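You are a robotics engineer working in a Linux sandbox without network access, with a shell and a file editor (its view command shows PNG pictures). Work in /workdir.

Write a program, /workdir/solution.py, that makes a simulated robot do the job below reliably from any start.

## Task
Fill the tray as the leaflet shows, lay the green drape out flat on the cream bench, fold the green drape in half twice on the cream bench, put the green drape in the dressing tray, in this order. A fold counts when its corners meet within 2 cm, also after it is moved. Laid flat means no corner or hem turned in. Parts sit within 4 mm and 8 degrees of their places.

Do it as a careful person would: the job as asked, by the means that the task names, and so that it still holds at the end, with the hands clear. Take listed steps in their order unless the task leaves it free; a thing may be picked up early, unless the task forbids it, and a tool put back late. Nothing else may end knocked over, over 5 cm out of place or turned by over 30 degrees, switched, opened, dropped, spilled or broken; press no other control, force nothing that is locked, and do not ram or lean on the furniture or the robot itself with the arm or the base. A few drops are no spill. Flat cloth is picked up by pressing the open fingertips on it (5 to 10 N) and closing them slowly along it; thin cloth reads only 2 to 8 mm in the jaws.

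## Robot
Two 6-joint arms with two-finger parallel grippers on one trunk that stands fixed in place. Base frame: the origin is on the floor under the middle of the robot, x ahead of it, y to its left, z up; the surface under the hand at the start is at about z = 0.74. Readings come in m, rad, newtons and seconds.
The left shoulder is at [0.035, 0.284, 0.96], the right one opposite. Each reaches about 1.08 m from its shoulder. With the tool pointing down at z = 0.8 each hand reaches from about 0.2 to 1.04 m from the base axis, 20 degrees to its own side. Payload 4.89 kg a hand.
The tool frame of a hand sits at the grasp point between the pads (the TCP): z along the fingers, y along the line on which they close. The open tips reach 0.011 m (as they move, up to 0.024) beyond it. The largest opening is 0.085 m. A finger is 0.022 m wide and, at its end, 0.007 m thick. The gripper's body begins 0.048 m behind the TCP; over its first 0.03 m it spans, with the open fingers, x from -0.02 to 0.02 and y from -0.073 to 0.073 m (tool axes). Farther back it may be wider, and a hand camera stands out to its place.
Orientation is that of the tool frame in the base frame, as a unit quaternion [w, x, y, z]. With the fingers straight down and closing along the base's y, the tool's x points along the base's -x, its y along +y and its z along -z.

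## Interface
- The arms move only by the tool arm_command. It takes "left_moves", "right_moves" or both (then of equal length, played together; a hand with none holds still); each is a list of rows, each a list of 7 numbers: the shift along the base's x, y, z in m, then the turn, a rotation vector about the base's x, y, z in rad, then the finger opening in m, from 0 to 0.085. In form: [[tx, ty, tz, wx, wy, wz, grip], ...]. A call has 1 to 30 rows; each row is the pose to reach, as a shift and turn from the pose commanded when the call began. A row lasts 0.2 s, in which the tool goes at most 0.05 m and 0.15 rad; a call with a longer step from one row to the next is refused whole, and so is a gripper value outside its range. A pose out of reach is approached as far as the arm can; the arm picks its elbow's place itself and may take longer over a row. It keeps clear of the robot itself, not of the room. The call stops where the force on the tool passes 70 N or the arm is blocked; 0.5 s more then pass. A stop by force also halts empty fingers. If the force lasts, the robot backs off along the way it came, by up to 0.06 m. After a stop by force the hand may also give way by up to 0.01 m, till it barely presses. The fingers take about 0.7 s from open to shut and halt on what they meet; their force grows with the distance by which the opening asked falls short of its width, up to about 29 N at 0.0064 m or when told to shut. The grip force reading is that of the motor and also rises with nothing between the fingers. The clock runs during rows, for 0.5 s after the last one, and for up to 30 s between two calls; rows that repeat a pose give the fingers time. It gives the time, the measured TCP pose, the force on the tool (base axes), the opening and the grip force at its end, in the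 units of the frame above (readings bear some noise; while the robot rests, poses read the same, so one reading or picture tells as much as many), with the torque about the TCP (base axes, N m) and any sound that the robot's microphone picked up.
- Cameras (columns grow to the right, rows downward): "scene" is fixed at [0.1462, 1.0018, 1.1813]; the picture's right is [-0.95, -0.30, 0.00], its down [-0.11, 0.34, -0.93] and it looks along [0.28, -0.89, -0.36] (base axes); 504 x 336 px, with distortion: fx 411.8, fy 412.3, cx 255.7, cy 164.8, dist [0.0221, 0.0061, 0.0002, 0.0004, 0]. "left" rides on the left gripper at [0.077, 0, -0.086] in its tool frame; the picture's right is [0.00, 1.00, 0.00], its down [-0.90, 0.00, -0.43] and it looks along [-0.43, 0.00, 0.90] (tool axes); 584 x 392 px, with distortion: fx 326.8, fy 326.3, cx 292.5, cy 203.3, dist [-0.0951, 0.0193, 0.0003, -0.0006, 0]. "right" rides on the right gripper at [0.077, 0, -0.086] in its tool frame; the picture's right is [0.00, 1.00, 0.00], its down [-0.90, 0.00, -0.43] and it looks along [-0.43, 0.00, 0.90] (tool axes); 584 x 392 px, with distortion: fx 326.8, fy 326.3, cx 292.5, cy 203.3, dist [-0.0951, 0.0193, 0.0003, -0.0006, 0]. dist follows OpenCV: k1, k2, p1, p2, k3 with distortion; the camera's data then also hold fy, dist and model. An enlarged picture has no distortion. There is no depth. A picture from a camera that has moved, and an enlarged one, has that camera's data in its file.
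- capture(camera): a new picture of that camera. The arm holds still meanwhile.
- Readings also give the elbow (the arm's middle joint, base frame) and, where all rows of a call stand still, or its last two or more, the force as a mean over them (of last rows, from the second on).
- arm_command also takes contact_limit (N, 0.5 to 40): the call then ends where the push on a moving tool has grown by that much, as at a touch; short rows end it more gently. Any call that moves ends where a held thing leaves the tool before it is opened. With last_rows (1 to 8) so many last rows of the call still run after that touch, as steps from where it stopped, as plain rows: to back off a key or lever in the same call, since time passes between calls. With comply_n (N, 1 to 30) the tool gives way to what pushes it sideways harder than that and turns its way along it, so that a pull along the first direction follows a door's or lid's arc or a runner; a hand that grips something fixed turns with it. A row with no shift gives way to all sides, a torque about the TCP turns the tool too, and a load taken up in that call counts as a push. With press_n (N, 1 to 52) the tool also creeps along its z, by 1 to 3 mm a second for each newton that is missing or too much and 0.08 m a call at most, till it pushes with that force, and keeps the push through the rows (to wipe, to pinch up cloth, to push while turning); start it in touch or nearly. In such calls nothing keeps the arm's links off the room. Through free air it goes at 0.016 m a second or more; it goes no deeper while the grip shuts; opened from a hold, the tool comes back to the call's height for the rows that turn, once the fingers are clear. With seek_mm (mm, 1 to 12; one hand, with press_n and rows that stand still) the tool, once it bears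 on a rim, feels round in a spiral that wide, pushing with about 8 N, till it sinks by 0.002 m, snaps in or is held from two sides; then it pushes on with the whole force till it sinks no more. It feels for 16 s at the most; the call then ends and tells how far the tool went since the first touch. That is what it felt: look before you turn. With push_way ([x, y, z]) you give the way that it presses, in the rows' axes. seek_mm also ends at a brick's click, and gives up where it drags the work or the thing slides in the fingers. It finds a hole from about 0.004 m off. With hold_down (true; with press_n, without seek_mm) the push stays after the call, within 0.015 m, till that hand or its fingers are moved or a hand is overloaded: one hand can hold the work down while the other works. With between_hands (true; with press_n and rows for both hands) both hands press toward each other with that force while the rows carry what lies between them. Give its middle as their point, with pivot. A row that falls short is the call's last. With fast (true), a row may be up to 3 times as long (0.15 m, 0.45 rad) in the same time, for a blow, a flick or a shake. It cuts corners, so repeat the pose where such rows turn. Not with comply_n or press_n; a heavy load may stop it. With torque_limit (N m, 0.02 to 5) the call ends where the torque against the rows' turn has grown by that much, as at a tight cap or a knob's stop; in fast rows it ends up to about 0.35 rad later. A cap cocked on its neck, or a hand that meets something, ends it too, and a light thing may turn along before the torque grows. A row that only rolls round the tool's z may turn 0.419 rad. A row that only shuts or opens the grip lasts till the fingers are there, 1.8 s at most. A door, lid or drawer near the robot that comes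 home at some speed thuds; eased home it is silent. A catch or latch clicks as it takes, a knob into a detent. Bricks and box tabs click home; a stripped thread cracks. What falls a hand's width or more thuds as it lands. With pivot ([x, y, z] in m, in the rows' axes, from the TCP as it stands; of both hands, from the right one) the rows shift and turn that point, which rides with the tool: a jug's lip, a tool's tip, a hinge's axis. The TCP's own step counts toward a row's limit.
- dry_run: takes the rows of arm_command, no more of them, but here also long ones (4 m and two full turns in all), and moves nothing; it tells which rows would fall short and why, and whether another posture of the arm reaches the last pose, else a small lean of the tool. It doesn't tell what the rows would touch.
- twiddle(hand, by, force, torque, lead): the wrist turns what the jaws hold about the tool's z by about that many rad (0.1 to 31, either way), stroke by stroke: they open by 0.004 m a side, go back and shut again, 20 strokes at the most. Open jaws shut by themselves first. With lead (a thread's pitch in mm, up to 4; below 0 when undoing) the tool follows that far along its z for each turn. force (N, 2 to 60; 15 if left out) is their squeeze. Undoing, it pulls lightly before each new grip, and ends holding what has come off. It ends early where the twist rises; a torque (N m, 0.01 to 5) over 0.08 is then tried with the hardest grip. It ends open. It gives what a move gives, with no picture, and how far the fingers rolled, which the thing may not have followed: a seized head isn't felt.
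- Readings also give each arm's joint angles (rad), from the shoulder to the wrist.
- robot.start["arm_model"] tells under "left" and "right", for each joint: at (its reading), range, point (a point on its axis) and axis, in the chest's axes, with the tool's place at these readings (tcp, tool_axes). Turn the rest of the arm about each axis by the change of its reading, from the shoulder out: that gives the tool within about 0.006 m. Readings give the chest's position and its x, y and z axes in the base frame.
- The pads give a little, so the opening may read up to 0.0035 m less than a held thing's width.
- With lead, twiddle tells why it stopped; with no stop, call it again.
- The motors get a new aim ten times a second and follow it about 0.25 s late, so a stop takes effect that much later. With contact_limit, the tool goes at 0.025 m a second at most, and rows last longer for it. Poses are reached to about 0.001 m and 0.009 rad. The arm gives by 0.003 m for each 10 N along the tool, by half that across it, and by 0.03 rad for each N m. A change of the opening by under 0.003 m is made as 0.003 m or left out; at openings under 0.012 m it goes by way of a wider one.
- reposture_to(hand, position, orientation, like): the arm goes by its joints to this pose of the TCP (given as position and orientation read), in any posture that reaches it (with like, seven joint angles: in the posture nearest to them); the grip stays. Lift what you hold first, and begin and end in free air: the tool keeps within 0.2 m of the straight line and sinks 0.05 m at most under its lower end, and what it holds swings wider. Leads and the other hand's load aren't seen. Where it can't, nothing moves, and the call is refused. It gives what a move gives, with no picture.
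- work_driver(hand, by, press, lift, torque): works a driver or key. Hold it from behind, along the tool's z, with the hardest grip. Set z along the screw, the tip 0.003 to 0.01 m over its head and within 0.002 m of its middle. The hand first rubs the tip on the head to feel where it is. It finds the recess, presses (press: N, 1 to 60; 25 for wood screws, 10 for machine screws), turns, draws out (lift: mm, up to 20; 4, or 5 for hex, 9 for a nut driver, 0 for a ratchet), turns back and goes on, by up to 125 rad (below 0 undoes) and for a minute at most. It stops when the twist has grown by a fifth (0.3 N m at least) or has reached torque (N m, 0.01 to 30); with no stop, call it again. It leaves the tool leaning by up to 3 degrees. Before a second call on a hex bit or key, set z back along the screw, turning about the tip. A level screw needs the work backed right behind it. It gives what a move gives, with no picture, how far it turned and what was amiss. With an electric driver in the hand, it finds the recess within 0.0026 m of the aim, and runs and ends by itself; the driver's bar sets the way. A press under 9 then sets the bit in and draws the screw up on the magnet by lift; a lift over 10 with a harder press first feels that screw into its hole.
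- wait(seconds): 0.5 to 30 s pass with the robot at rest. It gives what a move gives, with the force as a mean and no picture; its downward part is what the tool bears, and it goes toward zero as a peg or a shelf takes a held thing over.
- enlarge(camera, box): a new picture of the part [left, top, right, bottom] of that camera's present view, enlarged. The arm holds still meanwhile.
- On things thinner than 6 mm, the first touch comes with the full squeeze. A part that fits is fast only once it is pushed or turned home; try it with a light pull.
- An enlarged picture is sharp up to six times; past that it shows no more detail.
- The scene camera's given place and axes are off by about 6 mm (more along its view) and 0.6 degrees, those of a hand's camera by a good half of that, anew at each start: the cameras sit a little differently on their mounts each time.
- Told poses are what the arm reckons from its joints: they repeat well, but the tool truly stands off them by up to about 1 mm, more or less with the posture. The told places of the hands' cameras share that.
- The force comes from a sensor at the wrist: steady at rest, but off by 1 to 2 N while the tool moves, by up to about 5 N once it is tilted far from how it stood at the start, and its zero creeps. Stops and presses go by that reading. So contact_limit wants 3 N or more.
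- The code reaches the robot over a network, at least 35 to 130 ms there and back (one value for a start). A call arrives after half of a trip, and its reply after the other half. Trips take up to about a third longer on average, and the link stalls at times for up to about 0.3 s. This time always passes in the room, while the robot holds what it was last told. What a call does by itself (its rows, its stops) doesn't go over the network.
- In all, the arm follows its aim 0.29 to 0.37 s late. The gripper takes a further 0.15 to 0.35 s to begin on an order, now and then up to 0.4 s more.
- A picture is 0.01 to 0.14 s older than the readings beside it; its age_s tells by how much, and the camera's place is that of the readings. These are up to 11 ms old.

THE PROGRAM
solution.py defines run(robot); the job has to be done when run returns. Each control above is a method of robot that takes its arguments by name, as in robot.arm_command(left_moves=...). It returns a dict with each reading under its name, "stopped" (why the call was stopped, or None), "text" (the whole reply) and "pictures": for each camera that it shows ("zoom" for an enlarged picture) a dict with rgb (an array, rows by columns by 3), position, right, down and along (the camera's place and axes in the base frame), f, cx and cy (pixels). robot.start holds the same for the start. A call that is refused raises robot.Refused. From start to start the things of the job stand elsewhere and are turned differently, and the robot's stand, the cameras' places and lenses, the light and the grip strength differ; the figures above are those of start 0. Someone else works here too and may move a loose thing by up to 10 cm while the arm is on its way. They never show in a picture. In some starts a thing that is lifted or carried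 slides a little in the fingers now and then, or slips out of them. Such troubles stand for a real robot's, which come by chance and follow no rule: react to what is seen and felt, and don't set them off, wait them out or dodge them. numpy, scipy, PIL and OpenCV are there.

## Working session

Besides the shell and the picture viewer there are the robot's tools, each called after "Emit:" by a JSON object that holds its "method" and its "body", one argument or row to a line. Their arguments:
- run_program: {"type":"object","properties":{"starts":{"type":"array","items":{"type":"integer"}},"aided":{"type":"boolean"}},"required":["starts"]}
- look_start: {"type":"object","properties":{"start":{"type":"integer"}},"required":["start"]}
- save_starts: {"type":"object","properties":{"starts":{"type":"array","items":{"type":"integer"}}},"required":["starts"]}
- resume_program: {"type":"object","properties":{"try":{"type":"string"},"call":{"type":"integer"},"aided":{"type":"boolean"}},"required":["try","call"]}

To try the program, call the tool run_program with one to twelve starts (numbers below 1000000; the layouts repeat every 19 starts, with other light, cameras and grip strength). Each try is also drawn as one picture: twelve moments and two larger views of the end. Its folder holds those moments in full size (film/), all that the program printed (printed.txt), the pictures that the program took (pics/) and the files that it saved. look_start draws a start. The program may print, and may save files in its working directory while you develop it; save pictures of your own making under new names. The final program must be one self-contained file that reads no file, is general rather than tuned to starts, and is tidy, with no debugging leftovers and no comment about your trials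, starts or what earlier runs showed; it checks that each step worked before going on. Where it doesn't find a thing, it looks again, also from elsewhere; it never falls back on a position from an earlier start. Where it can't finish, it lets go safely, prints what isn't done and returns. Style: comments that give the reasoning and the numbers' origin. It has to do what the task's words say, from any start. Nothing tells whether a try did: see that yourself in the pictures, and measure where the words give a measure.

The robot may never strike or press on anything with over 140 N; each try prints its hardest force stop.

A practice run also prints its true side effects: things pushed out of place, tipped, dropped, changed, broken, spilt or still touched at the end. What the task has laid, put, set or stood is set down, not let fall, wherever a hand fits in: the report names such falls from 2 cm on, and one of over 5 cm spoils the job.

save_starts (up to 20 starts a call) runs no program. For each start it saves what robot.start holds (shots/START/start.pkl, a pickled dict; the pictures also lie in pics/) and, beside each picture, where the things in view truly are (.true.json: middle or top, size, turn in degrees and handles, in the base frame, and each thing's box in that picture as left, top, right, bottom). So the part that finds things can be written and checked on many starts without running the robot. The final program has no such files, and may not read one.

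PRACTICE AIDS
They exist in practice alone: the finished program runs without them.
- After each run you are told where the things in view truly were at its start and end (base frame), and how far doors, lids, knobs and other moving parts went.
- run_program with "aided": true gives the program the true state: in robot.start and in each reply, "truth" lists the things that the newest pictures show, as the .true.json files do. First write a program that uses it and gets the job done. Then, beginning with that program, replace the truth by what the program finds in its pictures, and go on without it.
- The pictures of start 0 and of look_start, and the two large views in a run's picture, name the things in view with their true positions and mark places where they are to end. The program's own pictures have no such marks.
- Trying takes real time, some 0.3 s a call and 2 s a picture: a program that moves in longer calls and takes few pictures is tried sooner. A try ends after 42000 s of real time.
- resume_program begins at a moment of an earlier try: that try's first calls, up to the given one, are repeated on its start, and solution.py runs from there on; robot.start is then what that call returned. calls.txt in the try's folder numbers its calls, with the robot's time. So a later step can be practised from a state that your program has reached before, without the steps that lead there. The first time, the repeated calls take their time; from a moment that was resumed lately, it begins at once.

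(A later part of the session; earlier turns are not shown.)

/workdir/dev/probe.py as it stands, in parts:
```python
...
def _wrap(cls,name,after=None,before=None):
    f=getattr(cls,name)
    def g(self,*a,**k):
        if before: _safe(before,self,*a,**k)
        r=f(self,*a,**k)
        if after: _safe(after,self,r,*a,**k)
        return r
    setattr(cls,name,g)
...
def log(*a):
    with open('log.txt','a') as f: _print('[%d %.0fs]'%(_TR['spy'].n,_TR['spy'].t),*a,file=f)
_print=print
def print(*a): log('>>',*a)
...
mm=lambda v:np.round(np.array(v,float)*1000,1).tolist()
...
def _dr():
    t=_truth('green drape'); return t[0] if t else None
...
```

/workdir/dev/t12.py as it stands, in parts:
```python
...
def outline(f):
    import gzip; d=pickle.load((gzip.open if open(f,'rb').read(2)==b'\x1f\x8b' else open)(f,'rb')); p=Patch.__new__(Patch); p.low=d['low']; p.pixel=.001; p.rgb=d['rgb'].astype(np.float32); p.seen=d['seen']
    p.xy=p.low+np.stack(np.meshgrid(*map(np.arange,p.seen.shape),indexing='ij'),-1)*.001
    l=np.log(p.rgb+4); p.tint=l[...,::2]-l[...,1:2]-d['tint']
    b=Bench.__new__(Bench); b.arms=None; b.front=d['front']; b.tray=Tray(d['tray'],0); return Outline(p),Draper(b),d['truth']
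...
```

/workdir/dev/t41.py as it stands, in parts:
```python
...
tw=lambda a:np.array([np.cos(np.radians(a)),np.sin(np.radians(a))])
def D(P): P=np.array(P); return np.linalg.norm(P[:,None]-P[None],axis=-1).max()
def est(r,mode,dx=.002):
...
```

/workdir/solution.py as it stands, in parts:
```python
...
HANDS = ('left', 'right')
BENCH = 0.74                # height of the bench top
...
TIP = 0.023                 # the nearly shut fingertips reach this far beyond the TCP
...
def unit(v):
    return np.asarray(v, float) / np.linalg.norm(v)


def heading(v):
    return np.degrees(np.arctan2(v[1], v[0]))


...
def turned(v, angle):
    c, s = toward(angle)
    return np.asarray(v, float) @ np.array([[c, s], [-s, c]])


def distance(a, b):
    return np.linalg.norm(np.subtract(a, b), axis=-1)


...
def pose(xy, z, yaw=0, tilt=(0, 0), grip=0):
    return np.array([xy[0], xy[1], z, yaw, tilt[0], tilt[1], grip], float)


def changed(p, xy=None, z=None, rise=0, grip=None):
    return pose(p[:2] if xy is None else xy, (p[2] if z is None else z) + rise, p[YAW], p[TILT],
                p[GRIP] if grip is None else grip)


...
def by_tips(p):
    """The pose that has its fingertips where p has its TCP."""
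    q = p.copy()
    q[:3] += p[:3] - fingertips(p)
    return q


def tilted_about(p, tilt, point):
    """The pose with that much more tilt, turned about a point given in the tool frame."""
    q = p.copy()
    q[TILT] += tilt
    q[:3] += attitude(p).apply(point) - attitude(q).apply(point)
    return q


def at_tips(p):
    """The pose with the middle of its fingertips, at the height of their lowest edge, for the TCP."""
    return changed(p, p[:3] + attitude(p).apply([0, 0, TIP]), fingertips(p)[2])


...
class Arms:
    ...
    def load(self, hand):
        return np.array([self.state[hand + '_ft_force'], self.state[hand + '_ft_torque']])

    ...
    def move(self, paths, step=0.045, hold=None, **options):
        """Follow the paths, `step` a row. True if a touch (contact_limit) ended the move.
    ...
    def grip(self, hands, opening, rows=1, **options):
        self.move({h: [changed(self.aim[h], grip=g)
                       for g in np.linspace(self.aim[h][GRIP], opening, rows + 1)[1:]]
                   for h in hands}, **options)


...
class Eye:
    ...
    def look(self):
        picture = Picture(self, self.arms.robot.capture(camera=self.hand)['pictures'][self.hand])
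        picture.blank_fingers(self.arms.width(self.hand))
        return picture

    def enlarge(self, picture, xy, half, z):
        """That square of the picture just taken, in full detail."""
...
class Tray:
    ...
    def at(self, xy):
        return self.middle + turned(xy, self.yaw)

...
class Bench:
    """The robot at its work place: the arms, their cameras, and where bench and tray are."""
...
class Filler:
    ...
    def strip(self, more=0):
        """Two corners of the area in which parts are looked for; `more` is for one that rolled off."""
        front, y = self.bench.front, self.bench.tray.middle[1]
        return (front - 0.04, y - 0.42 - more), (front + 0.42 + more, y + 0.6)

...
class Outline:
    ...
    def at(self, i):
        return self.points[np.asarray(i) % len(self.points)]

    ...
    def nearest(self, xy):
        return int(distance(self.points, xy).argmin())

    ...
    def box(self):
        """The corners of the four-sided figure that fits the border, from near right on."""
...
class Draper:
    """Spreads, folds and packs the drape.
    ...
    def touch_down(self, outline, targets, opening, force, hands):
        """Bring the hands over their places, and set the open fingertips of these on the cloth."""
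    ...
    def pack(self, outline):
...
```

```bash
cd /workdir; for r in 071_start214 071_start199 071_start198; do echo == $r; grep -n 'tray \[\|left mount\|quartered\|packed\|GAP\|TRACK pack' runs/$r/log.txt | cut -c1-200 | head -16; done; sed -n 255,300p runs/071_start214/calls.txt | cut -c1-160
```

```text
== 071_start214
1:[11 18s] tray [ 0.8235 -0.2734] -0.04 front 0.549 mount [ 0.28  0.01 -0.17] [-0.3, 1.1, 2.2]
18:[95 159s] left mount [ 0.12 -0.08 -0.02] [0.9, 1.3, 0.1]
54:[261 525s] VIEW 10 quartered area 0.25 sides [198, 190, 198, 201] flaw 11 shear 4.8 ('open', 0.26, 'dist', [7, 7, 8, 9, 10, 15])
55:[274 538s] GAP 11.5 true (15.1, [7.0, 12.0, 6.0])
56:[285 561s] pinch quartered {'left': (7.1, -91, [4.0, -0.0]), 'right': (5.3, 88, [3.0, 0.0])}
59:[292 576s] VIEW 11 quartered area 0.25 sides [197, 191, 193, 194] flaw 4 shear 2.1 ('open', 0.26, 'dist', [3, 6, 9, 9, 9, 10])
60:[305 589s] GAP 11.6 true (10.5, [9.0, 5.0, 6.0])
61:[318 615s] pinch quartered {'left': (4.8, -94, [4.0, -0.0]), 'right': (6.7, 85, [2.0, -0.0])}
63:[321 620s] TRACK pack hung [[0.671, -0.29, 0.784], [0.668, -0.295, 0.804], [0.677, -0.29, 0.783], [0.676, -0.29, 0.783]] [4.0, 4.4] [[0.6676, -0.1454, 0.9665], [0.6679, -0.2818, 0.9677]]
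64:[328 636s] VIEW 12 packed area 0.26 sides [198, 194, 199, 204] flaw 8 shear 0.7 ('open', 0.26, 'dist', [3, 3, 3, 13, 15, 16])
65:[343 649s] GAP 20.7 true (16.9, [13.0, 10.0, 5.0])
132:[626 1239s] VIEW 23 quartered area 0.25 sides [195, 191, 197, 199] flaw 7 shear 4.8 ('open', 0.26, 'dist', [4, 5, 7, 9, 9, 10])
133:[639 1251s] GAP 2.3 true (10.6, [8.0, 9.0, 3.0])
134:[650 1274s] pinch quartered {'left': (6.3, -91, [3.0, -0.0]), 'right': (7.1, 88, [3.0, -0.0])}
136:[653 1280s] TRACK pack hung [[0.672, -0.304, 0.785], [0.672, -0.297, 0.781], [0.667, -0.295, 0.784], [0.661, -0.301, 0.801]] [4.4, 4.4] [[0.6695, -0.1447, 0.9667], [0.6676, -0.281, 0.9675]]
137:[660 1297s] VIEW 24 packed area 0.26 sides [200, 193, 198, 201] flaw 5 shear 2.4 ('open', 0.26, 'dist', [1, 8, 9, 10, 15, 16])
== 071_start199
1:[11 17s] tray [ 0.7234 -0.1741] -0.39 front 0.45 mount [ 0.19 -0.25 -0.2 ] [3.1, 1.1, -0.0]
18:[95 143s] left mount [-0.02 -0.03 -0.22] [1.0, -0.5, 1.8]
47:[244 453s] VIEW 8 quartered area 0.26 sides [201, 190, 197, 202] flaw 8 shear 2.6 ('open', 0.27, 'dist', [5, 11, 13, 16, 17, 19])
48:[257 464s] GAP 13.2 true (19.3, [18.0, 14.0, 5.0])
49:[270 488s] pinch quartered {'left': (6.5, -90, [4.0, -0.0]), 'right': (6.0, 89, [2.0, -0.0])}
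51:[273 494s] TRACK pack hung [[0.576, -0.2, 0.78], [0.575, -0.204, 0.791], [0.56, -0.208, 0.801], [0.562, -0.197, 0.781]] [4.4, 4.7] [[0.5677, -0.0455, 0.9684], [0.5683, -0.182, 0.9663]]
52:[280 512s] VIEW 9 packed area 0.27 sides [212, 194, 199, 204] flaw 12 shear -1.6 ('open', 0.27, 'dist', [3, 8, 13, 16, 18, 21])
53:[295 524s] GAP 40.5 true (21.6, [16.0, 14.0, 5.0])
109:[573 1103s] VIEW 21 quartered area 0.25 sides [199, 188, 196, 200] flaw 7 shear 5.1 ('open', 0.26, 'dist', [7, 8, 9, 10, 11, 13])
110:[586 1114s] GAP 10.3 true (13.9, [10.0, 12.0, 5.0])
111:[597 1137s] pinch quartered {'left': (5.2, -91, [4.0, -0.0]), 'right': (7.5, 88, [2.0, -0.0])}
113:[600 1142s] TRACK pack hung [[0.581, -0.195, 0.789], [0.572, -0.19, 0.784], [0.56, -0.188, 0.783], [0.556, -0.198, 0.801]] [4.7, 5.2] [[0.5679, -0.048, 0.9688], [0.5674, -0.1797, 0.9671]]
114:[607 1158s] VIEW 22 packed area 0.26 sides [201, 193, 199, 201] flaw 7 shear -0.0 ('open', 0.26, 'dist', [2, 8, 9, 10, 15, 15])
115:[622 1171s] GAP 19.7 true (15.9, [13.0, 7.0, 8.0])
== 071_start198
1:[11 18s] tray [ 0.7244 -0.2238] -0.23 front 0.45 mount [-0.05 -0.1  -0.27] [1.4, 1.1, -1.4]
21:[110 176s] left mount [ 0.17  0.08 -0.04] [-0.8, 2.0, -2.3]
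59:[303 591s] VIEW 10 quartered area 0.25 sides [197, 191, 197, 197] flaw 4 shear 3.9 ('open', 0.26, 'dist', [4, 4, 7, 15, 17, 19])
60:[316 603s] GAP 19.4 true (19.7, [17.0, 9.0, 6.0])
61:[325 624s] pinch quartered {'left': (7.6, -93, [3.0, -0.0]), 'right': (10.1, 86, [3.0, -0.0])}
64:[334 647s] VIEW 11 quartered area 0.25 sides [199, 191, 193, 198] flaw 4 shear 4.7 ('open', 0.26, 'dist', [3, 4, 5, 13, 16, 16])
65:[347 658s] GAP 17.9 true (16.4, [15.0, 6.0, 6.0])
94:[522 1034s] VIEW 18 quartered area 0.25 sides [197, 190, 198, 202] flaw 8 shear 2.8 ('open', 0.26, 'dist', [8, 8, 9, 9, 9, 13])
95:[535 1046s] GAP 10.7 true (13.2, [9.0, 10.0, 7.0])
96:[548 1075s] pinch quartered {'left': (5.1, -92, [3.0, -0.0]), 'right': (8.7, 88, [3.0, -0.0])}
98:[551 1080s] TRACK pack hung [[0.56, -0.246, 0.783], [0.578, -0.248, 0.782], [0.58, -0.248, 0.783], [0.554, -0.255, 0.803]] [4.7, 4.0] [[0.57, -0.0952, 0.9683], [0.5682, -0.2326, 0.9674]]
99:[558 1096s] VIEW 19 packed area 0.26 sides [200, 190, 199, 206] flaw 11 shear -0.9 ('open', 0.26, 'dist', [2, 4, 5, 17, 19, 21])
100:[573 1107s] GAP 35.7 true (21.4, [16.0, 11.0, 9.0])
255 512.9 s arm_command
256 515.8 s arm_command
257 516.9 s arm_command
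258 518.0 s arm_command
259 521.9 s arm_command
260 525.0 s arm_command
261 525.1 s capture
262 528.3 s arm_command
263 531.6 s arm_command
264 531.8 s capture
265 531.9 s enlarge
266 534.3 s arm_command
267 534.4 s capture
268 534.6 s enlarge
269 535.7 s arm_command
270 535.9 s capture
271 536.0 s enlarge
272 537.5 s arm_command
273 537.6 s capture
274 537.8 s enlarge
275 541.1 s arm_command
276 541.3 s capture
277 545.7 s arm_command
278 545.8 s capture
279 546.0 s capture
280 548.3 s arm_command
281 550.0 s arm_command
282 550.9 s arm_command
283 552.0 s arm_command
284 560.3 s arm_command
285 561.2 s arm_command
286 562.9 s arm_command
287 565.5 s arm_command
288 566.6 s arm_command
289 568.4 s arm_command
290 573.1 s arm_command
291 576.2 s arm_command
292 576.3 s capture
293 579.5 s arm_command
294 582.8 s arm_command
295 583.0 s capture
296 583.1 s enlarge
297 584.7 s arm_command
298 584.8 s capture
299 585.0 s enlarge
300 586.1 s arm_command
```

```bash
cd /workdir
cat > dev/x_pack2.py <<'EOF'


def _scoop(self, outline):
    _, far_right, far_left, _ = outline.box()
    across = unit(far_left - far_right)
    depth, thickness, rise = P.get('depth', .033), 0.005, P.get('rise', .006)
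    outward, opening = turned(across, -90), depth + P.get('gap', .017)
    pt = (lambda xy: outline.at(outline.nearest(xy))) if P.get('near') else (lambda xy: xy)
    ends = {'left': (pt(far_left - 0.032 * across), heading(across) - 180),
            'right': (pt(far_right + P.get('ir', 0.022) * across), heading(across))}
    log('PARAM edge off', [mm((outline.at(outline.nearest(xy)) - xy) @ outward) for xy in (far_left - .032 * across, far_right + .022 * across)])
    def roll(width):
        lower = thickness - rise * np.clip((depth - 0.001 - width) / P.get('over', 0.009), 0, 1)
        return np.degrees(np.arcsin(lower / (max(width, 0.016) + 0.007)))
    self.touch_down(outline, {
        hand: by_tips(pose(xy + (opening / 2 - depth) * outward, BENCH + 0.004, yaw, -roll(opening) * outward))
        for hand, (xy, yaw) in ends.items()}, opening, P.get('f', 14), HANDS)
    paths = {}
    for hand, side in zip(HANDS, (-1, 1)):
        start, paths[hand] = self.arms.aim[hand], []
        for width in [*np.linspace(opening, 0, 14)[1:], 0]:
            p = changed(start, start[:2] - outward * (opening - max(width, 0.006)) / 2, grip=width)
            paths[hand].append(tilted_about(p, (roll(opening) - roll(width)) * outward, [0, side * (width / 2 + 0.003), TIP]))
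    self.arms.move(paths, **self.press)
    self.arms.grip(HANDS, 0)
    log('PARAM shut', [mm(self.arms.width(h)) for h in HANDS])
    if P.get('snap'): _snap(self, 'shut')
def _snap(d, tag):
    S=_TR.setdefault('snap',[]); a=d.arms; ims=[]
    for h in HANDS:
        ims.append(cv2.resize(a.robot.enlarge(camera=h,box=[292-90,180,292+90,300])['pictures']['zoom']['rgb'][:,:,::-1],(420,280),interpolation=cv2.INTER_AREA)[::-1,::-1])
    im=np.vstack(ims).astype(float); im=np.clip(im*110/max(np.percentile(im[...,1],50),1),0,255).astype(np.uint8).copy(); cv2.putText(im,tag,(3,14),0,.5,(0,0,255)); S.append(im)
    cv2.imwrite('steps.png',np.hstack(S))
Draper.scoop = _scoop
def _true(d):
    for h in HANDS[::-1]:
        _TR['last']=[]; d.bench.eyes[h].look()
        if _dr(): break
    else: d.arms.robot.capture(camera='scene')
    return np.array(_dr()['own_corners'])*1000
def _show(c):
    r=c[P['order']]-c[P['order'][3]]
    return 'x%s y%s z%s D%.0f'%(*[str(r[:3,k].round().astype(int).tolist()).replace(' ','') for k in range(3)],max(distance(a,b) for a in c for b in c))
def _h(s,r,*a):
    c=_true(s); _print('hung drop',(at_tips(s.arms.aim['right'])[2]*1000-c[P['order'],2]).round().astype(int).tolist(),[mm(s.arms.width(h)) for h in HANDS])
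_wrap(Draper,'hang',_h)
def _run(robot):
    bench = Bench(robot)
    bench.tray=Tray(np.array(P['tray']),P['yaw']); bench.front=P['front']
    for h in HANDS: bench.eyes[h].mount=np.r_[np.radians(P[h][0]),np.array(P[h][1])/1000]
    bench.find_tray=lambda:None
    d = Draper(bench); d.stage='quartered'; d.still_there=lambda *k:True
    o=d.view(); _print({k:v for k,v in P.items() if k not in ('tray','yaw','front','left','right','order')}); _print('before',_show(np.array(_dr()['own_corners'])*1000))
    try:
        d.pack(o); _print('after',_show(_true(d)))
    except Snag as e: _print('snag',e)
    _print([l.strip() for l in open('log.txt') if 'PARAM' in l])
EOF
cat > dev/xp.py <<'EOF'
import sys,re,pickle,gzip,numpy as np,subprocess
run,view,par=sys.argv[1],int(sys.argv[2]),eval(sys.argv[3]); d='/workdir/runs/'+run; L=open(d+'/log.txt').read()
nums=lambda s:[float(v) for v in re.findall(r'-?\d+\.?\d*',s)]
a=nums(re.search(r'\] tray (.*)',L)[1]); b=nums(re.search(r'left mount (.*)',L)[1])
opens=[int(n) for n in re.findall(r'VIEW (\d+) open',L) if int(n)<view]
oc=np.array(pickle.load(gzip.open(f'{d}/top{opens[-1]:02d}.pkl'))['truth']['own_corners']); c=oc[:,:2]-oc[:,:2].mean(0)
P=dict(tray=a[:2],yaw=a[2],front=a[3],right=(a[4:7],a[7:10]),left=(b[:3],b[3:]),order=[int(np.argmax(c@w)) for w in ((-1,1),(1,1),(1,-1),(-1,-1))],**par)
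import glob
src=''.join(open(f).read() for f in sorted(glob.glob('/workdir/src/*.py')))+'\nP=%r\n'%P+open('/workdir/dev/probe.py').read()+open('/workdir/dev/'+(sys.argv[4] if len(sys.argv)>4 else 'x_pack2.py')).read()
compile(src,'s','exec'); open('/workdir/solution.py','w').write(src); print(re.search(r'\[(\d+) \S+\] VIEW %d '%view,L)[1]); subprocess.run('date')
EOF
python3 dev/xp.py 071_start214 10 "dict(depth=.025,snap=1)"
```

```text
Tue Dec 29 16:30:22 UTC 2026
261
```

Emit:
{"method": "resume_program", "body": {
  "try": "071_start214",
  "call": 261,
  "aided": true
}}

```text
start 214: the program ran to its end; ended at 560 s after 17 calls; force stops 0; side effects: none; picture: runs/072_start214/film.png
truly, at the start (base frame, m): steel gallipot middle [0.686, 0.054, 0.76], turned 71.0 degrees; steel gallipot middle [0.778, 0.012, 0.76], turned -133.0 degrees; small iodine vial middle [0.606, -0.401, 0.779], turned -44.0 degrees; small spirit vial middle [0.585, -0.138, 0.779], turned 14.0 degrees; capped suture tube middle [0.58, -0.229, 0.778], turned -174.0 degrees; green drape middle [0.86, 0.192, 0.759], its own corners [[0.828, 0.191, 0.741], [0.78, 0.088, 0.741], [0.897, 0.2, 0.741], [0.899, 0.336, 0.741]], 24% lying open; cream bench top [0.923, -0.029, 0.74], turned -90.0 degrees; dressing tray top [0.823, -0.214, 0.744], turned -90.0 degrees; dressing tray middle [0.823, -0.274, 0.751], turned -90.0 degrees
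truly, at the end (base frame, m): steel gallipot middle [0.815, -0.385, 0.764], turned 71.0 degrees; steel gallipot middle [0.735, -0.386, 0.764], turned -132.0 degrees; small iodine vial middle [0.905, -0.378, 0.783], turned -45.0 degrees; small spirit vial middle [0.905, -0.439, 0.783], turned -16.0 degrees; capped suture tube middle [0.776, -0.446, 0.782], turned -171.0 degrees; green drape middle [0.805, -0.206, 0.748], its own corners [[0.702, -0.294, 0.746], [0.708, -0.297, 0.75], [0.715, -0.299, 0.745], [0.703, -0.29, 0.745]], 25% lying open; cream bench top [0.923, -0.029, 0.74], turned -90.0 degrees; dressing tray top [0.823, -0.214, 0.744], turned -90.0 degrees; dressing tray middle [0.823, -0.274, 0.751], turned -90.0 degrees; leaflet middle [1.144, -0.288, 0.873], turned -83.0 degrees
{'depth': 0.025, 'snap': 1}
before x[0,-7,-7] y[-8,-3,4] z[6,1,0] D15
hung drop [189, 200, 201, 193] [4.0, 3.2]
after x[-7,-13,-12] y[2,5,9] z[5,1,0] D15
['[3 527s] PARAM edge off [0.3, -0.2]', '[8 545s] PARAM shut [6.3, 7.6]']
```

```bash
cd /workdir; ls runs | tail -3; cat runs/072_start214/printed.txt; cat runs/072_start214/log.txt | cut -c1-220; ls -la --time-style=full-iso runs/072_start214 | head -20
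```

```text
071_start214
071_start216
072_start214
{'depth': 0.025, 'snap': 1}
before x[0,-7,-7] y[-8,-3,4] z[6,1,0] D15
hung drop [189, 200, 201, 193] [4.0, 3.2]
after x[-7,-13,-12] y[2,5,9] z[5,1,0] D15
['[3 527s] PARAM edge off [0.3, -0.2]', '[8 545s] PARAM shut [6.3, 7.6]']
[3 527s] VIEW 1 quartered area 0.25 sides [197, 190, 198, 201] flaw 11 shear 5.2 ('open', 0.26, 'dist', [7, 7, 8, 9, 10, 15])
[3 527s] PARAM edge off [0.3, -0.2]
[8 545s] PARAM shut [6.3, 7.6]
[17 560s] END t 559.9 real 2659
total 2028
drwxr-xr-x   4 agent agent    4096 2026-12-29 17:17:02.710096677 +0000 .
drwxr-xr-x 198 agent agent    4096 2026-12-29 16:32:16.018217333 +0000 ..
-rw-r--r--   1 agent agent    6179 1970-01-01 00:00:00.000000000 +0000 calls.txt
drwxr-xr-x   2 agent agent    4096 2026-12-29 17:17:02.698096677 +0000 film
-rw-r--r--   1 agent agent 1473466 1970-01-01 00:00:00.000000000 +0000 film.png
-rw-r--r--   1 agent agent     225 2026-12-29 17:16:37.202097822 +0000 log.txt
drwxr-xr-x   2 agent agent    4096 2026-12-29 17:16:37.188559598 +0000 pics
-rw-r--r--   1 agent agent     228 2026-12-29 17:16:37.202097822 +0000 printed.txt
-rw-r--r--   1 agent agent   94078 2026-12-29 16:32:16.027756079 +0000 solution.py
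-rw-r--r--   1 agent agent  276522 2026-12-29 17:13:37.022105914 +0000 steps.png
-rw-r--r--   1 agent agent   94834 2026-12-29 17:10:02.730115537 +0000 top01.pkl
-rw-r--r--   1 agent agent   97810 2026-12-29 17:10:02.746115537 +0000 top01_3.png
```

```bash
cd /workdir; cat dev/t40.py dev/t41.py; ls runs/0{68,70,71}_*/mismatch*.pkl | wc -l
```

```text
exec(open('dev/gap.py').read().split("if __name__")[0])
from multiprocessing import Pool
def one(f):
    d=load(f)
    if not d['truth'] or len(d['views'])<4: return None
    V=[CloseUp(v['pic'],v['xy'],v['half'],v['z']) for v in d['views']]
    return dict(f=f[14:].replace('_start',':').replace('/mismatch',':')[:-4],V=[(v.points,v.steps,v.slope) for v in V],oc=np.array(d['truth']['own_corners']),old=d['result'],z=d['views'][0]['z'],stage=d['stage'])
with Pool(8) as p: R=[r for r in p.map(one,sorted(glob.glob('/workdir/runs/0*/mismatch*.pkl'))) if r]
pickle.dump(R,open('out/gaps.pkl','wb')); print(len(R))
import pickle,numpy as np
R=[r for r in pickle.load(open('/workdir/out/gaps.pkl','rb'))]
tw=lambda a:np.array([np.cos(np.radians(a)),np.sin(np.radians(a))])
def D(P): P=np.array(P); return np.linalg.norm(P[:,None]-P[None],axis=-1).max()
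def est(r,mode,dx=.002):
    V=r['V']; C=[np.vstack([s,p[np.argmax(p@tw(225))]]) for p,s,_ in V]; A=np.vstack(C); sl=[v[2] for v in V]
    edge=lambda k,x:V[k][0][V[k][0][:,0]<x+dx,1].min(initial=9)      # rightmost up to x
    at=lambda k,x:V[k][0][abs(V[k][0][:,0]-x-dx)<.0005,1].min(initial=9)
    if mode==0:
        x=A[:,0].max(); h=(edge(0,x)-edge(1,x))/(sl[0]-sl[1]); return np.linalg.norm([np.ptp(A[:,0]),np.ptp(C[2][:,1]),h])
    if mode==1:
        h=max((at(0,x)-at(1,x))/(sl[0]-sl[1]) for x in A[:,0] if at(0,x)<8 and at(1,x)<8); return np.linalg.norm([np.ptp(A[:,0]),np.ptp(C[2][:,1]),h])
    if mode>=2:
        P=[]
        for x in A[:,0]:
            y=[at(k,x) for k in range(4)]
            if max(y)>8: continue
            for a,b in ((0,1),(2,3)):
                h=(y[a]-y[b])/(sl[a]-sl[b]); P.append((x,y[a]-sl[a]*h,h))
        P=np.array(P)
        if mode==2: return D(P)
        if mode==3: return np.linalg.norm([np.ptp(A[:,0]),np.ptp(P[:,1]),P[:,2].max()])
        if mode==4:
            Q=P.copy(); Q[:,2]=-.001; return D(np.vstack([P,Q[1::2]]))
if __name__=='__main__':
  R=[r for r in R if D(r['oc'])<.06]; T=np.array([D(r['oc']) for r in R])*1000
  E={'old':np.array([r['old'] for r in R])*1000}
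  for m in range(5):
    for dx in (.001,.002): E[m,dx]=np.array([est(r,m,dx) for r in R])*1000
  for k,e in E.items(): d=e-T; print(k,'bias %.1f sd %.1f min %.1f max %.1f'%(d.mean(),d.std(),d.min(),d.max()),'bad:',np.sort(e[T>=19.5]).round(0),'good top',np.sort(e[T<19.5])[-9:].round(0))
94
```

View /workdir/runs/072_start214/steps.png

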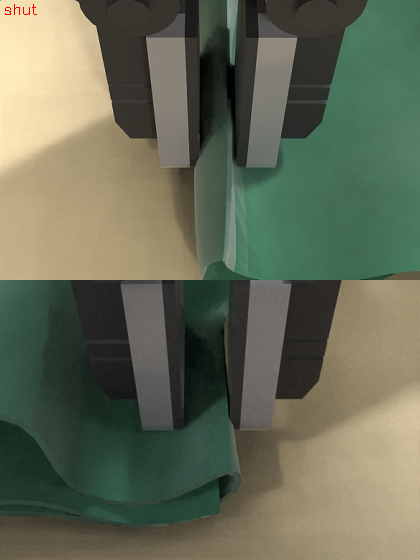

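```bash
cd /workdir; (python3 dev/t40.py > out/t40.log 2>&1 &) ; python3 dev/xp.py 071_start214 10 "dict(depth=.033,rise=.013,over=.014,snap=1)"
```

```text
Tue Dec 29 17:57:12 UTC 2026
261
```

Emit:
{"method": "resume_program", "body": {
  "try": "071_start214",
  "call": 261,
  "aided": true
}}

```text
start 214: the program ran to its end; ended at 562 s after 19 calls; force stops 0; side effects: none; picture: runs/073_start214/film.png
truly, at the start (base frame, m): steel gallipot middle [0.686, 0.054, 0.76], turned 71.0 degrees; steel gallipot middle [0.778, 0.012, 0.76], turned -133.0 degrees; small iodine vial middle [0.606, -0.401, 0.779], turned -44.0 degrees; small spirit vial middle [0.585, -0.138, 0.779], turned 14.0 degrees; capped suture tube middle [0.58, -0.229, 0.778], turned -174.0 degrees; green drape middle [0.86, 0.192, 0.759], its own corners [[0.828, 0.191, 0.741], [0.78, 0.088, 0.741], [0.897, 0.2, 0.741], [0.899, 0.336, 0.741]], 24% lying open; cream bench top [0.923, -0.029, 0.74], turned -90.0 degrees; dressing tray top [0.823, -0.214, 0.744], turned -90.0 degrees; dressing tray middle [0.823, -0.274, 0.751], turned -90.0 degrees
truly, at the end (base frame, m): steel gallipot middle [0.815, -0.385, 0.764], turned 71.0 degrees; steel gallipot middle [0.735, -0.386, 0.764], turned -132.0 degrees; small iodine vial middle [0.905, -0.378, 0.783], turned -45.0 degrees; small spirit vial middle [0.905, -0.439, 0.783], turned -16.0 degrees; capped suture tube middle [0.776, -0.446, 0.782], turned -171.0 degrees; green drape middle [0.81, -0.209, 0.748], its own corners [[0.704, -0.291, 0.746], [0.716, -0.297, 0.75], [0.722, -0.309, 0.745], [0.703, -0.288, 0.745]], 26% lying open; cream bench top [0.923, -0.029, 0.74], turned -90.0 degrees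; dressing tray top [0.823, -0.214, 0.744], turned -90.0 degrees; dressing tray middle [0.823, -0.274, 0.751], turned -90.0 degrees; leaflet middle [1.144, -0.288, 0.873], turned -83.0 degrees
{'depth': 0.033, 'rise': 0.013, 'over': 0.014, 'snap': 1}
before x[0,-7,-7] y[-8,-3,4] z[6,1,0] D15
hung drop [167, 183, 185, 168] [4.0, 4.4]
after x[-6,-18,-19] y[12,18,21] z[5,1,0] D28
['[3 527s] PARAM edge off [0.5, 0.1]', '[10 546s] PARAM shut [4.4, 5.3]']
```

```bash
cd /workdir; cat out/t40.log; python3 dev/t41.py 2>&1 | cut -c1-260
```

```text
95
old bias 0.6 sd 4.2 min -8.4 max 18.8 bad: [17. 18. 19. 20. 20. 21. 22. 22. 23. 23. 24. 25. 27. 30. 31. 33. 36. 40.] good top [20. 20. 20. 20. 21. 21. 21. 23. 26.]
(0, 0.001) bias 0.1 sd 3.7 min -8.4 max 18.8 bad: [17. 18. 19. 20. 20. 21. 22. 22. 23. 23. 24. 25. 27. 30. 31. 31. 36. 40.] good top [19. 19. 20. 20. 20. 20. 21. 21. 23.]
(0, 0.002) bias 0.2 sd 3.7 min -8.0 max 18.8 bad: [17. 18. 19. 20. 20. 21. 22. 22. 23. 23. 24. 25. 27. 30. 31. 31. 36. 40.] good top [19. 19. 20. 20. 20. 20. 21. 21. 23.]
(1, 0.001) bias 1.0 sd 4.5 min -8.2 max 24.1 bad: [18. 19. 20. 20. 21. 22. 22. 23. 23. 23. 25. 25. 27. 30. 31. 33. 36. 46.] good top [20. 20. 20. 20. 21. 21. 23. 25. 34.]
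(1, 0.002) bias 0.8 sd 4.4 min -8.0 max 24.1 bad: [19. 20. 20. 21. 22. 22. 22. 23. 23. 23. 25. 25. 27. 30. 31. 33. 36. 46.] good top [19. 20. 20. 20. 21. 21. 23. 25. 35.]
(2, 0.001) bias 1.2 sd 5.1 min -8.0 max 23.4 bad: [20. 20. 20. 21. 21. 22. 23. 23. 23. 24. 25. 27. 29. 30. 32. 33. 35. 41.] good top [20. 20. 22. 22. 23. 24. 25. 31. 42.]
(2, 0.002) bias 0.9 sd 5.0 min -7.6 max 23.8 bad: [20. 20. 20. 20. 21. 23. 23. 23. 23. 23. 24. 26. 27. 27. 33. 35. 35. 41.] good top [20. 20. 20. 20. 21. 23. 25. 30. 43.]
(3, 0.001) bias 1.4 sd 5.1 min -8.1 max 24.7 bad: [19. 20. 20. 20. 20. 21. 22. 23. 23. 25. 25. 26. 27. 30. 32. 33. 36. 46.] good top [21. 21. 21. 22. 22. 22. 23. 30. 41.]
(3, 0.002) bias 1.0 sd 4.9 min -7.9 max 24.7 bad: [20. 20. 20. 20. 20. 22. 23. 23. 23. 24. 25. 25. 27. 28. 30. 33. 36. 46.] good top [19. 19. 20. 21. 21. 21. 24. 28. 41.]
(4, 0.001) bias 1.8 sd 5.0 min -7.2 max 23.4 bad: [20. 20. 20. 21. 21. 22. 23. 23. 24. 25. 25. 27. 29. 30. 32. 34. 35. 41.] good top [21. 22. 22. 23. 23. 24. 25. 31. 42.]
(4, 0.002) bias 1.4 sd 4.8 min -6.8 max 23.8 bad: [20. 20. 20. 20. 21. 23. 23. 23. 23. 24. 24. 26. 27. 27. 34. 35. 35. 41.] good top [20. 20. 20. 20. 21. 23. 25. 30. 43.]
```

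```bash
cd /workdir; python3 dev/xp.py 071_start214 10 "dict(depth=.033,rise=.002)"
```

```text
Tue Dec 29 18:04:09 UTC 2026
261
```

Emit:
{"method": "resume_program", "body": {
  "try": "071_start214",
  "call": 261,
  "aided": true
}}

```text
start 214: the program ran to its end; ended at 559 s after 17 calls; force stops 0; side effects: none; picture: runs/074_start214/film.png
truly, at the start (base frame, m): steel gallipot middle [0.686, 0.054, 0.76], turned 71.0 degrees; steel gallipot middle [0.778, 0.012, 0.76], turned -133.0 degrees; small iodine vial middle [0.606, -0.401, 0.779], turned -44.0 degrees; small spirit vial middle [0.585, -0.138, 0.779], turned 14.0 degrees; capped suture tube middle [0.58, -0.229, 0.778], turned -174.0 degrees; green drape middle [0.86, 0.192, 0.759], its own corners [[0.828, 0.191, 0.741], [0.78, 0.088, 0.741], [0.897, 0.2, 0.741], [0.899, 0.336, 0.741]], 24% lying open; cream bench top [0.923, -0.029, 0.74], turned -90.0 degrees; dressing tray top [0.823, -0.214, 0.744], turned -90.0 degrees; dressing tray middle [0.823, -0.274, 0.751], turned -90.0 degrees
truly, at the end (base frame, m): steel gallipot middle [0.815, -0.385, 0.764], turned 71.0 degrees; steel gallipot middle [0.735, -0.386, 0.764], turned -132.0 degrees; small iodine vial middle [0.905, -0.378, 0.783], turned -45.0 degrees; small spirit vial middle [0.905, -0.439, 0.783], turned -16.0 degrees; capped suture tube middle [0.776, -0.446, 0.782], turned -171.0 degrees; green drape middle [0.817, -0.205, 0.747], its own corners [[0.713, -0.293, 0.746], [0.727, -0.299, 0.75], [0.723, -0.295, 0.745], [0.714, -0.288, 0.745]], 26% lying open; cream bench top [0.923, -0.029, 0.74], turned -90.0 degrees; dressing tray top [0.823, -0.214, 0.744], turned -90.0 degrees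; dressing tray middle [0.823, -0.274, 0.751], turned -90.0 degrees; leaflet middle [1.144, -0.288, 0.873], turned -83.0 degrees
{'depth': 0.033, 'rise': 0.002}
before x[0,-7,-7] y[-8,-3,4] z[6,1,0] D15
hung drop [164, 183, 185, 180] [3.6, 4.4]
after x[4,-10,-9] y[-4,2,7] z[5,1,0] D18
['[3 527s] PARAM edge off [0.5, 0.1]', '[10 546s] PARAM shut [8.4, 6.7]']
```

```bash
cd /workdir; python3 dev/xp.py 071_start214 10 "dict(depth=.030,rise=.004)"
```

```text
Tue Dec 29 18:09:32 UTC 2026
261
```

Emit:
{"method": "resume_program", "body": {
  "try": "071_start214",
  "call": 261,
  "aided": true
}}

```text
start 214: the program ran to its end; ended at 557 s after 15 calls; force stops 0; side effects: none; picture: runs/075_start214/film.png
truly, at the start (base frame, m): steel gallipot middle [0.686, 0.054, 0.76], turned 71.0 degrees; steel gallipot middle [0.778, 0.012, 0.76], turned -133.0 degrees; small iodine vial middle [0.606, -0.401, 0.779], turned -44.0 degrees; small spirit vial middle [0.585, -0.138, 0.779], turned 14.0 degrees; capped suture tube middle [0.58, -0.229, 0.778], turned -174.0 degrees; green drape middle [0.86, 0.192, 0.759], its own corners [[0.828, 0.191, 0.741], [0.78, 0.088, 0.741], [0.897, 0.2, 0.741], [0.899, 0.336, 0.741]], 24% lying open; cream bench top [0.923, -0.029, 0.74], turned -90.0 degrees; dressing tray top [0.823, -0.214, 0.744], turned -90.0 degrees; dressing tray middle [0.823, -0.274, 0.751], turned -90.0 degrees
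truly, at the end (base frame, m): steel gallipot middle [0.815, -0.385, 0.764], turned 71.0 degrees; steel gallipot middle [0.735, -0.386, 0.764], turned -132.0 degrees; small iodine vial middle [0.905, -0.378, 0.783], turned -45.0 degrees; small spirit vial middle [0.905, -0.439, 0.783], turned -16.0 degrees; capped suture tube middle [0.776, -0.446, 0.782], turned -171.0 degrees; green drape middle [0.816, -0.204, 0.747], its own corners [[0.71, -0.289, 0.747], [0.726, -0.297, 0.749], [0.72, -0.293, 0.745], [0.713, -0.288, 0.745]], 27% lying open; cream bench top [0.923, -0.029, 0.74], turned -90.0 degrees; dressing tray top [0.823, -0.214, 0.744], turned -90.0 degrees; dressing tray middle [0.823, -0.274, 0.751], turned -90.0 degrees; leaflet middle [1.144, -0.288, 0.873], turned -83.0 degrees
{'depth': 0.03, 'rise': 0.004}
before x[0,-7,-7] y[-8,-3,4] z[6,1,0] D15
hung drop [168, 188, 189, 185] [4.4, 4.4]
after x[6,-10,-7] y[-4,4,5] z[4,2,0] D18
['[3 527s] PARAM edge off [0.5, 0.1]', '[8 544s] PARAM shut [6.7, 6.3]']
```

```bash
cd /workdir; cat > dev/t44.py <<'EOF'
exec(open('/workdir/dev/t41.py').read().split("if __name__")[0])
R=[r for r in R if D(r['oc'])<.06]
for r in sorted(R,key=lambda r:D(r['oc'])):
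    e=[est(r,m,dx)*1000 for m,dx in ((0,.001),(1,.002),(2,.002))]; t=D(r['oc'])*1000
    if t>14 or max(e)>16:
        V=r['V']; C=[np.vstack([s,p[np.argmax(p@tw(225))]]) for p,s,_ in V]; A=np.vstack(C)
        print(r['f'].ljust(12),r['stage'][0],'true %.1f'%t,np.round(np.ptp(r['oc'],axis=0)*1000).astype(int),'est',np.round(e,1),'dx %.0f dy %.0f'%(np.ptp(A[:,0])*1000,np.ptp(C[2][:,1])*1000))
EOF
python3 dev/t44.py
```

```text
071:212:11   q true 7.0 [5 4 6] est [10.7 14.3 17. ] dx 7 dy 3
070:185:15   p true 13.0 [11  5  8] est [16.7 17.1 22.7] dx 12 dy 3
067:89:01    q true 13.5 [11  9  3] est [16.3 16.4 16.1] dx 14 dy 4
071:212:10   q true 13.9 [12  9  5] est [16.9 17.  16.8] dx 14 dy 5
068:177:10   p true 14.2 [ 4 11  9] est [14.9 24.9 30.1] dx 10 dy 5
070:186:20   q true 14.6 [10 12  3] est [12.9 13.1 12.5] dx 10 dy 5
070:182:28   q true 14.6 [10 13  3] est [10.8 10.9 10.9] dx 8 dy 6
071:204:25   q true 14.8 [12  9  4] est [15.2 15.4 14.3] dx 12 dy 5
068:170:24   q true 14.9 [ 9 13  7] est [13.4 13.6 12. ] dx 9 dy 6
071:208:22   p true 15.0 [15  2  6] est [10.3 10.8 12.8] dx 7 dy 3
071:214:10   q true 15.1 [ 7 12  6] est [11.5 11.5 11. ] dx 8 dy 5
071:205:15   q true 15.1 [ 8 12  6] est [15.7 15.7 11.3] dx 7 dy 12
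070:192:10   q true 15.2 [14  6  5] est [15.8 15.9 16.6] dx 14 dy 2
070:185:22   q true 15.3 [ 8 14 11] est [15.4 15.7 14.7] dx 9 dy 3
071:212:14   q true 15.4 [ 6 14  6] est [13.  13.  13.4] dx 6 dy 11
071:206:25   p true 15.5 [14  6  7] est [18.6 18.6 18. ] dx 15 dy 6
071:204:12   q true 15.6 [13 10  3] est [18.5 18.7 18. ] dx 14 dy 5
068:170:23   q true 15.7 [10 14  7] est [14.8 14.8 12.8] dx 9 dy 6
071:204:27   p true 15.8 [15  7  3] est [17.8 18.1 18. ] dx 16 dy 4
071:202:10   q true 15.8 [11 11  8] est [14.9 16.6 18.2] dx 11 dy 8
071:199:22   p true 15.9 [13  7  8] est [19.7 19.7 18.5] dx 15 dy 8
071:214:24   p true 16.0 [14  7  6] est [18.  18.1 17.5] dx 14 dy 7
068:177:09   q true 16.1 [11  6 11] est [11.4 11.4  9.2] dx 2 dy 0
071:202:12   q true 16.1 [13 12  8] est [20.8 20.8 19.2] dx 14 dy 12
071:208:20   q true 16.1 [14  8  5] est [8.  8.1 8.5] dx 3 dy 0
071:198:11   q true 16.4 [15  6  6] est [17.9 19.2 20. ] dx 16 dy 6
071:202:11   q true 16.5 [10 12  8] est [16.  18.2 18.5] dx 11 dy 12
070:182:29   p true 16.5 [ 9 16  2] est [ 9.6  9.8 10.6] dx 7 dy 4
070:181:16   p true 16.6 [10 13  6] est [17.1 17.1 16.9] dx 9 dy 12
071:214:12   p true 16.9 [13 10  5] est [20.7 20.7 20.5] dx 18 dy 8
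070:182:12   q true 17.3 [14 15  5] est [13.8 13.7 13.8] dx 11 dy 5
071:205:16   p true 17.3 [16  6  7] est [19.2 19.2 19.9] dx 16 dy 1
070:197:28   p true 17.7 [17  6  8] est [23.3 23.4 24.6] dx 19 dy 0
070:182:14   q true 18.4 [14 17  5] est [14.3 14.3 14.5] dx 10 dy 8
071:210:12   q true 18.5 [17  9  8] est [20.3 20.1 19.8] dx 17 dy 7
070:182:13   q true 18.7 [14 17  5] est [14.6 14.5 14.2] dx 10 dy 7
070:181:15   q true 18.9 [16 10  4] est [17.4 18.1 17.9] dx 15 dy 7
068:170:25   p true 19.0 [10 16  6] est [20.2 34.7 42.8] dx 11 dy 17
071:206:16   q true 19.2 [14 14  4] est [19.8 20.1 19.6] dx 15 dy 13
071:199:08   q true 19.3 [18 14  5] est [13.2 13.3 12.8] dx 8 dy 9
070:197:16   p true 19.7 [13 13  8] est [19.6 19.6 19.9] dx 15 dy 9
071:205:23   q true 19.7 [17 11  6] est [20.3 22.  22.6] dx 18 dy 9
071:198:10   q true 19.7 [17  9  6] est [19.4 20.3 20.7] dx 18 dy 8
070:184:11   q true 20.2 [17 11  4] est [20.6 20.7 20.2] dx 17 dy 12
068:160:16   q true 20.7 [20  6  4] est [22.  22.  22.7] dx 21 dy 5
070:185:23   p true 21.2 [13 17 15] est [17.2 22.6 27.5] dx 5 dy 10
071:198:19   p true 21.4 [16 11  9] est [35.7 35.6 34.8] dx 32 dy 11
071:210:11   q true 21.6 [21 13  8] est [22.7 22.7 22.9] dx 18 dy 9
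071:199:09   p true 21.6 [16 14  5] est [40.5 45.7 40.8] dx 37 dy 15
068:160:21   q true 21.7 [18 12  3] est [22.3 22.3 20.4] dx 18 dy 12
071:204:15   p true 22.7 [ 9 21  5] est [18.3 19.2 20.3] dx 10 dy 15
071:205:24   q true 23.0 [19 13  7] est [23.6 25.1 23.5] dx 20 dy 11
068:161:14   q true 23.3 [16 17 11] est [26.8 27.  26.5] dx 16 dy 17
071:210:10   q true 23.5 [23 12  7] est [22.6 22.6 22.9] dx 18 dy 9
071:202:13   q true 24.2 [18 14  8] est [24.5 24.5 24.3] dx 19 dy 12
068:178:12   p true 29.1 [21 22  2] est [31.3 31.4 27.3] dx 23 dy 21
071:206:15   q true 29.3 [19 22  4] est [29.6 29.6 34.9] dx 20 dy 21
068:174:16   q true 32.5 [27 18 10] est [30.8 32.6 32.7] dx 28 dy 11
```

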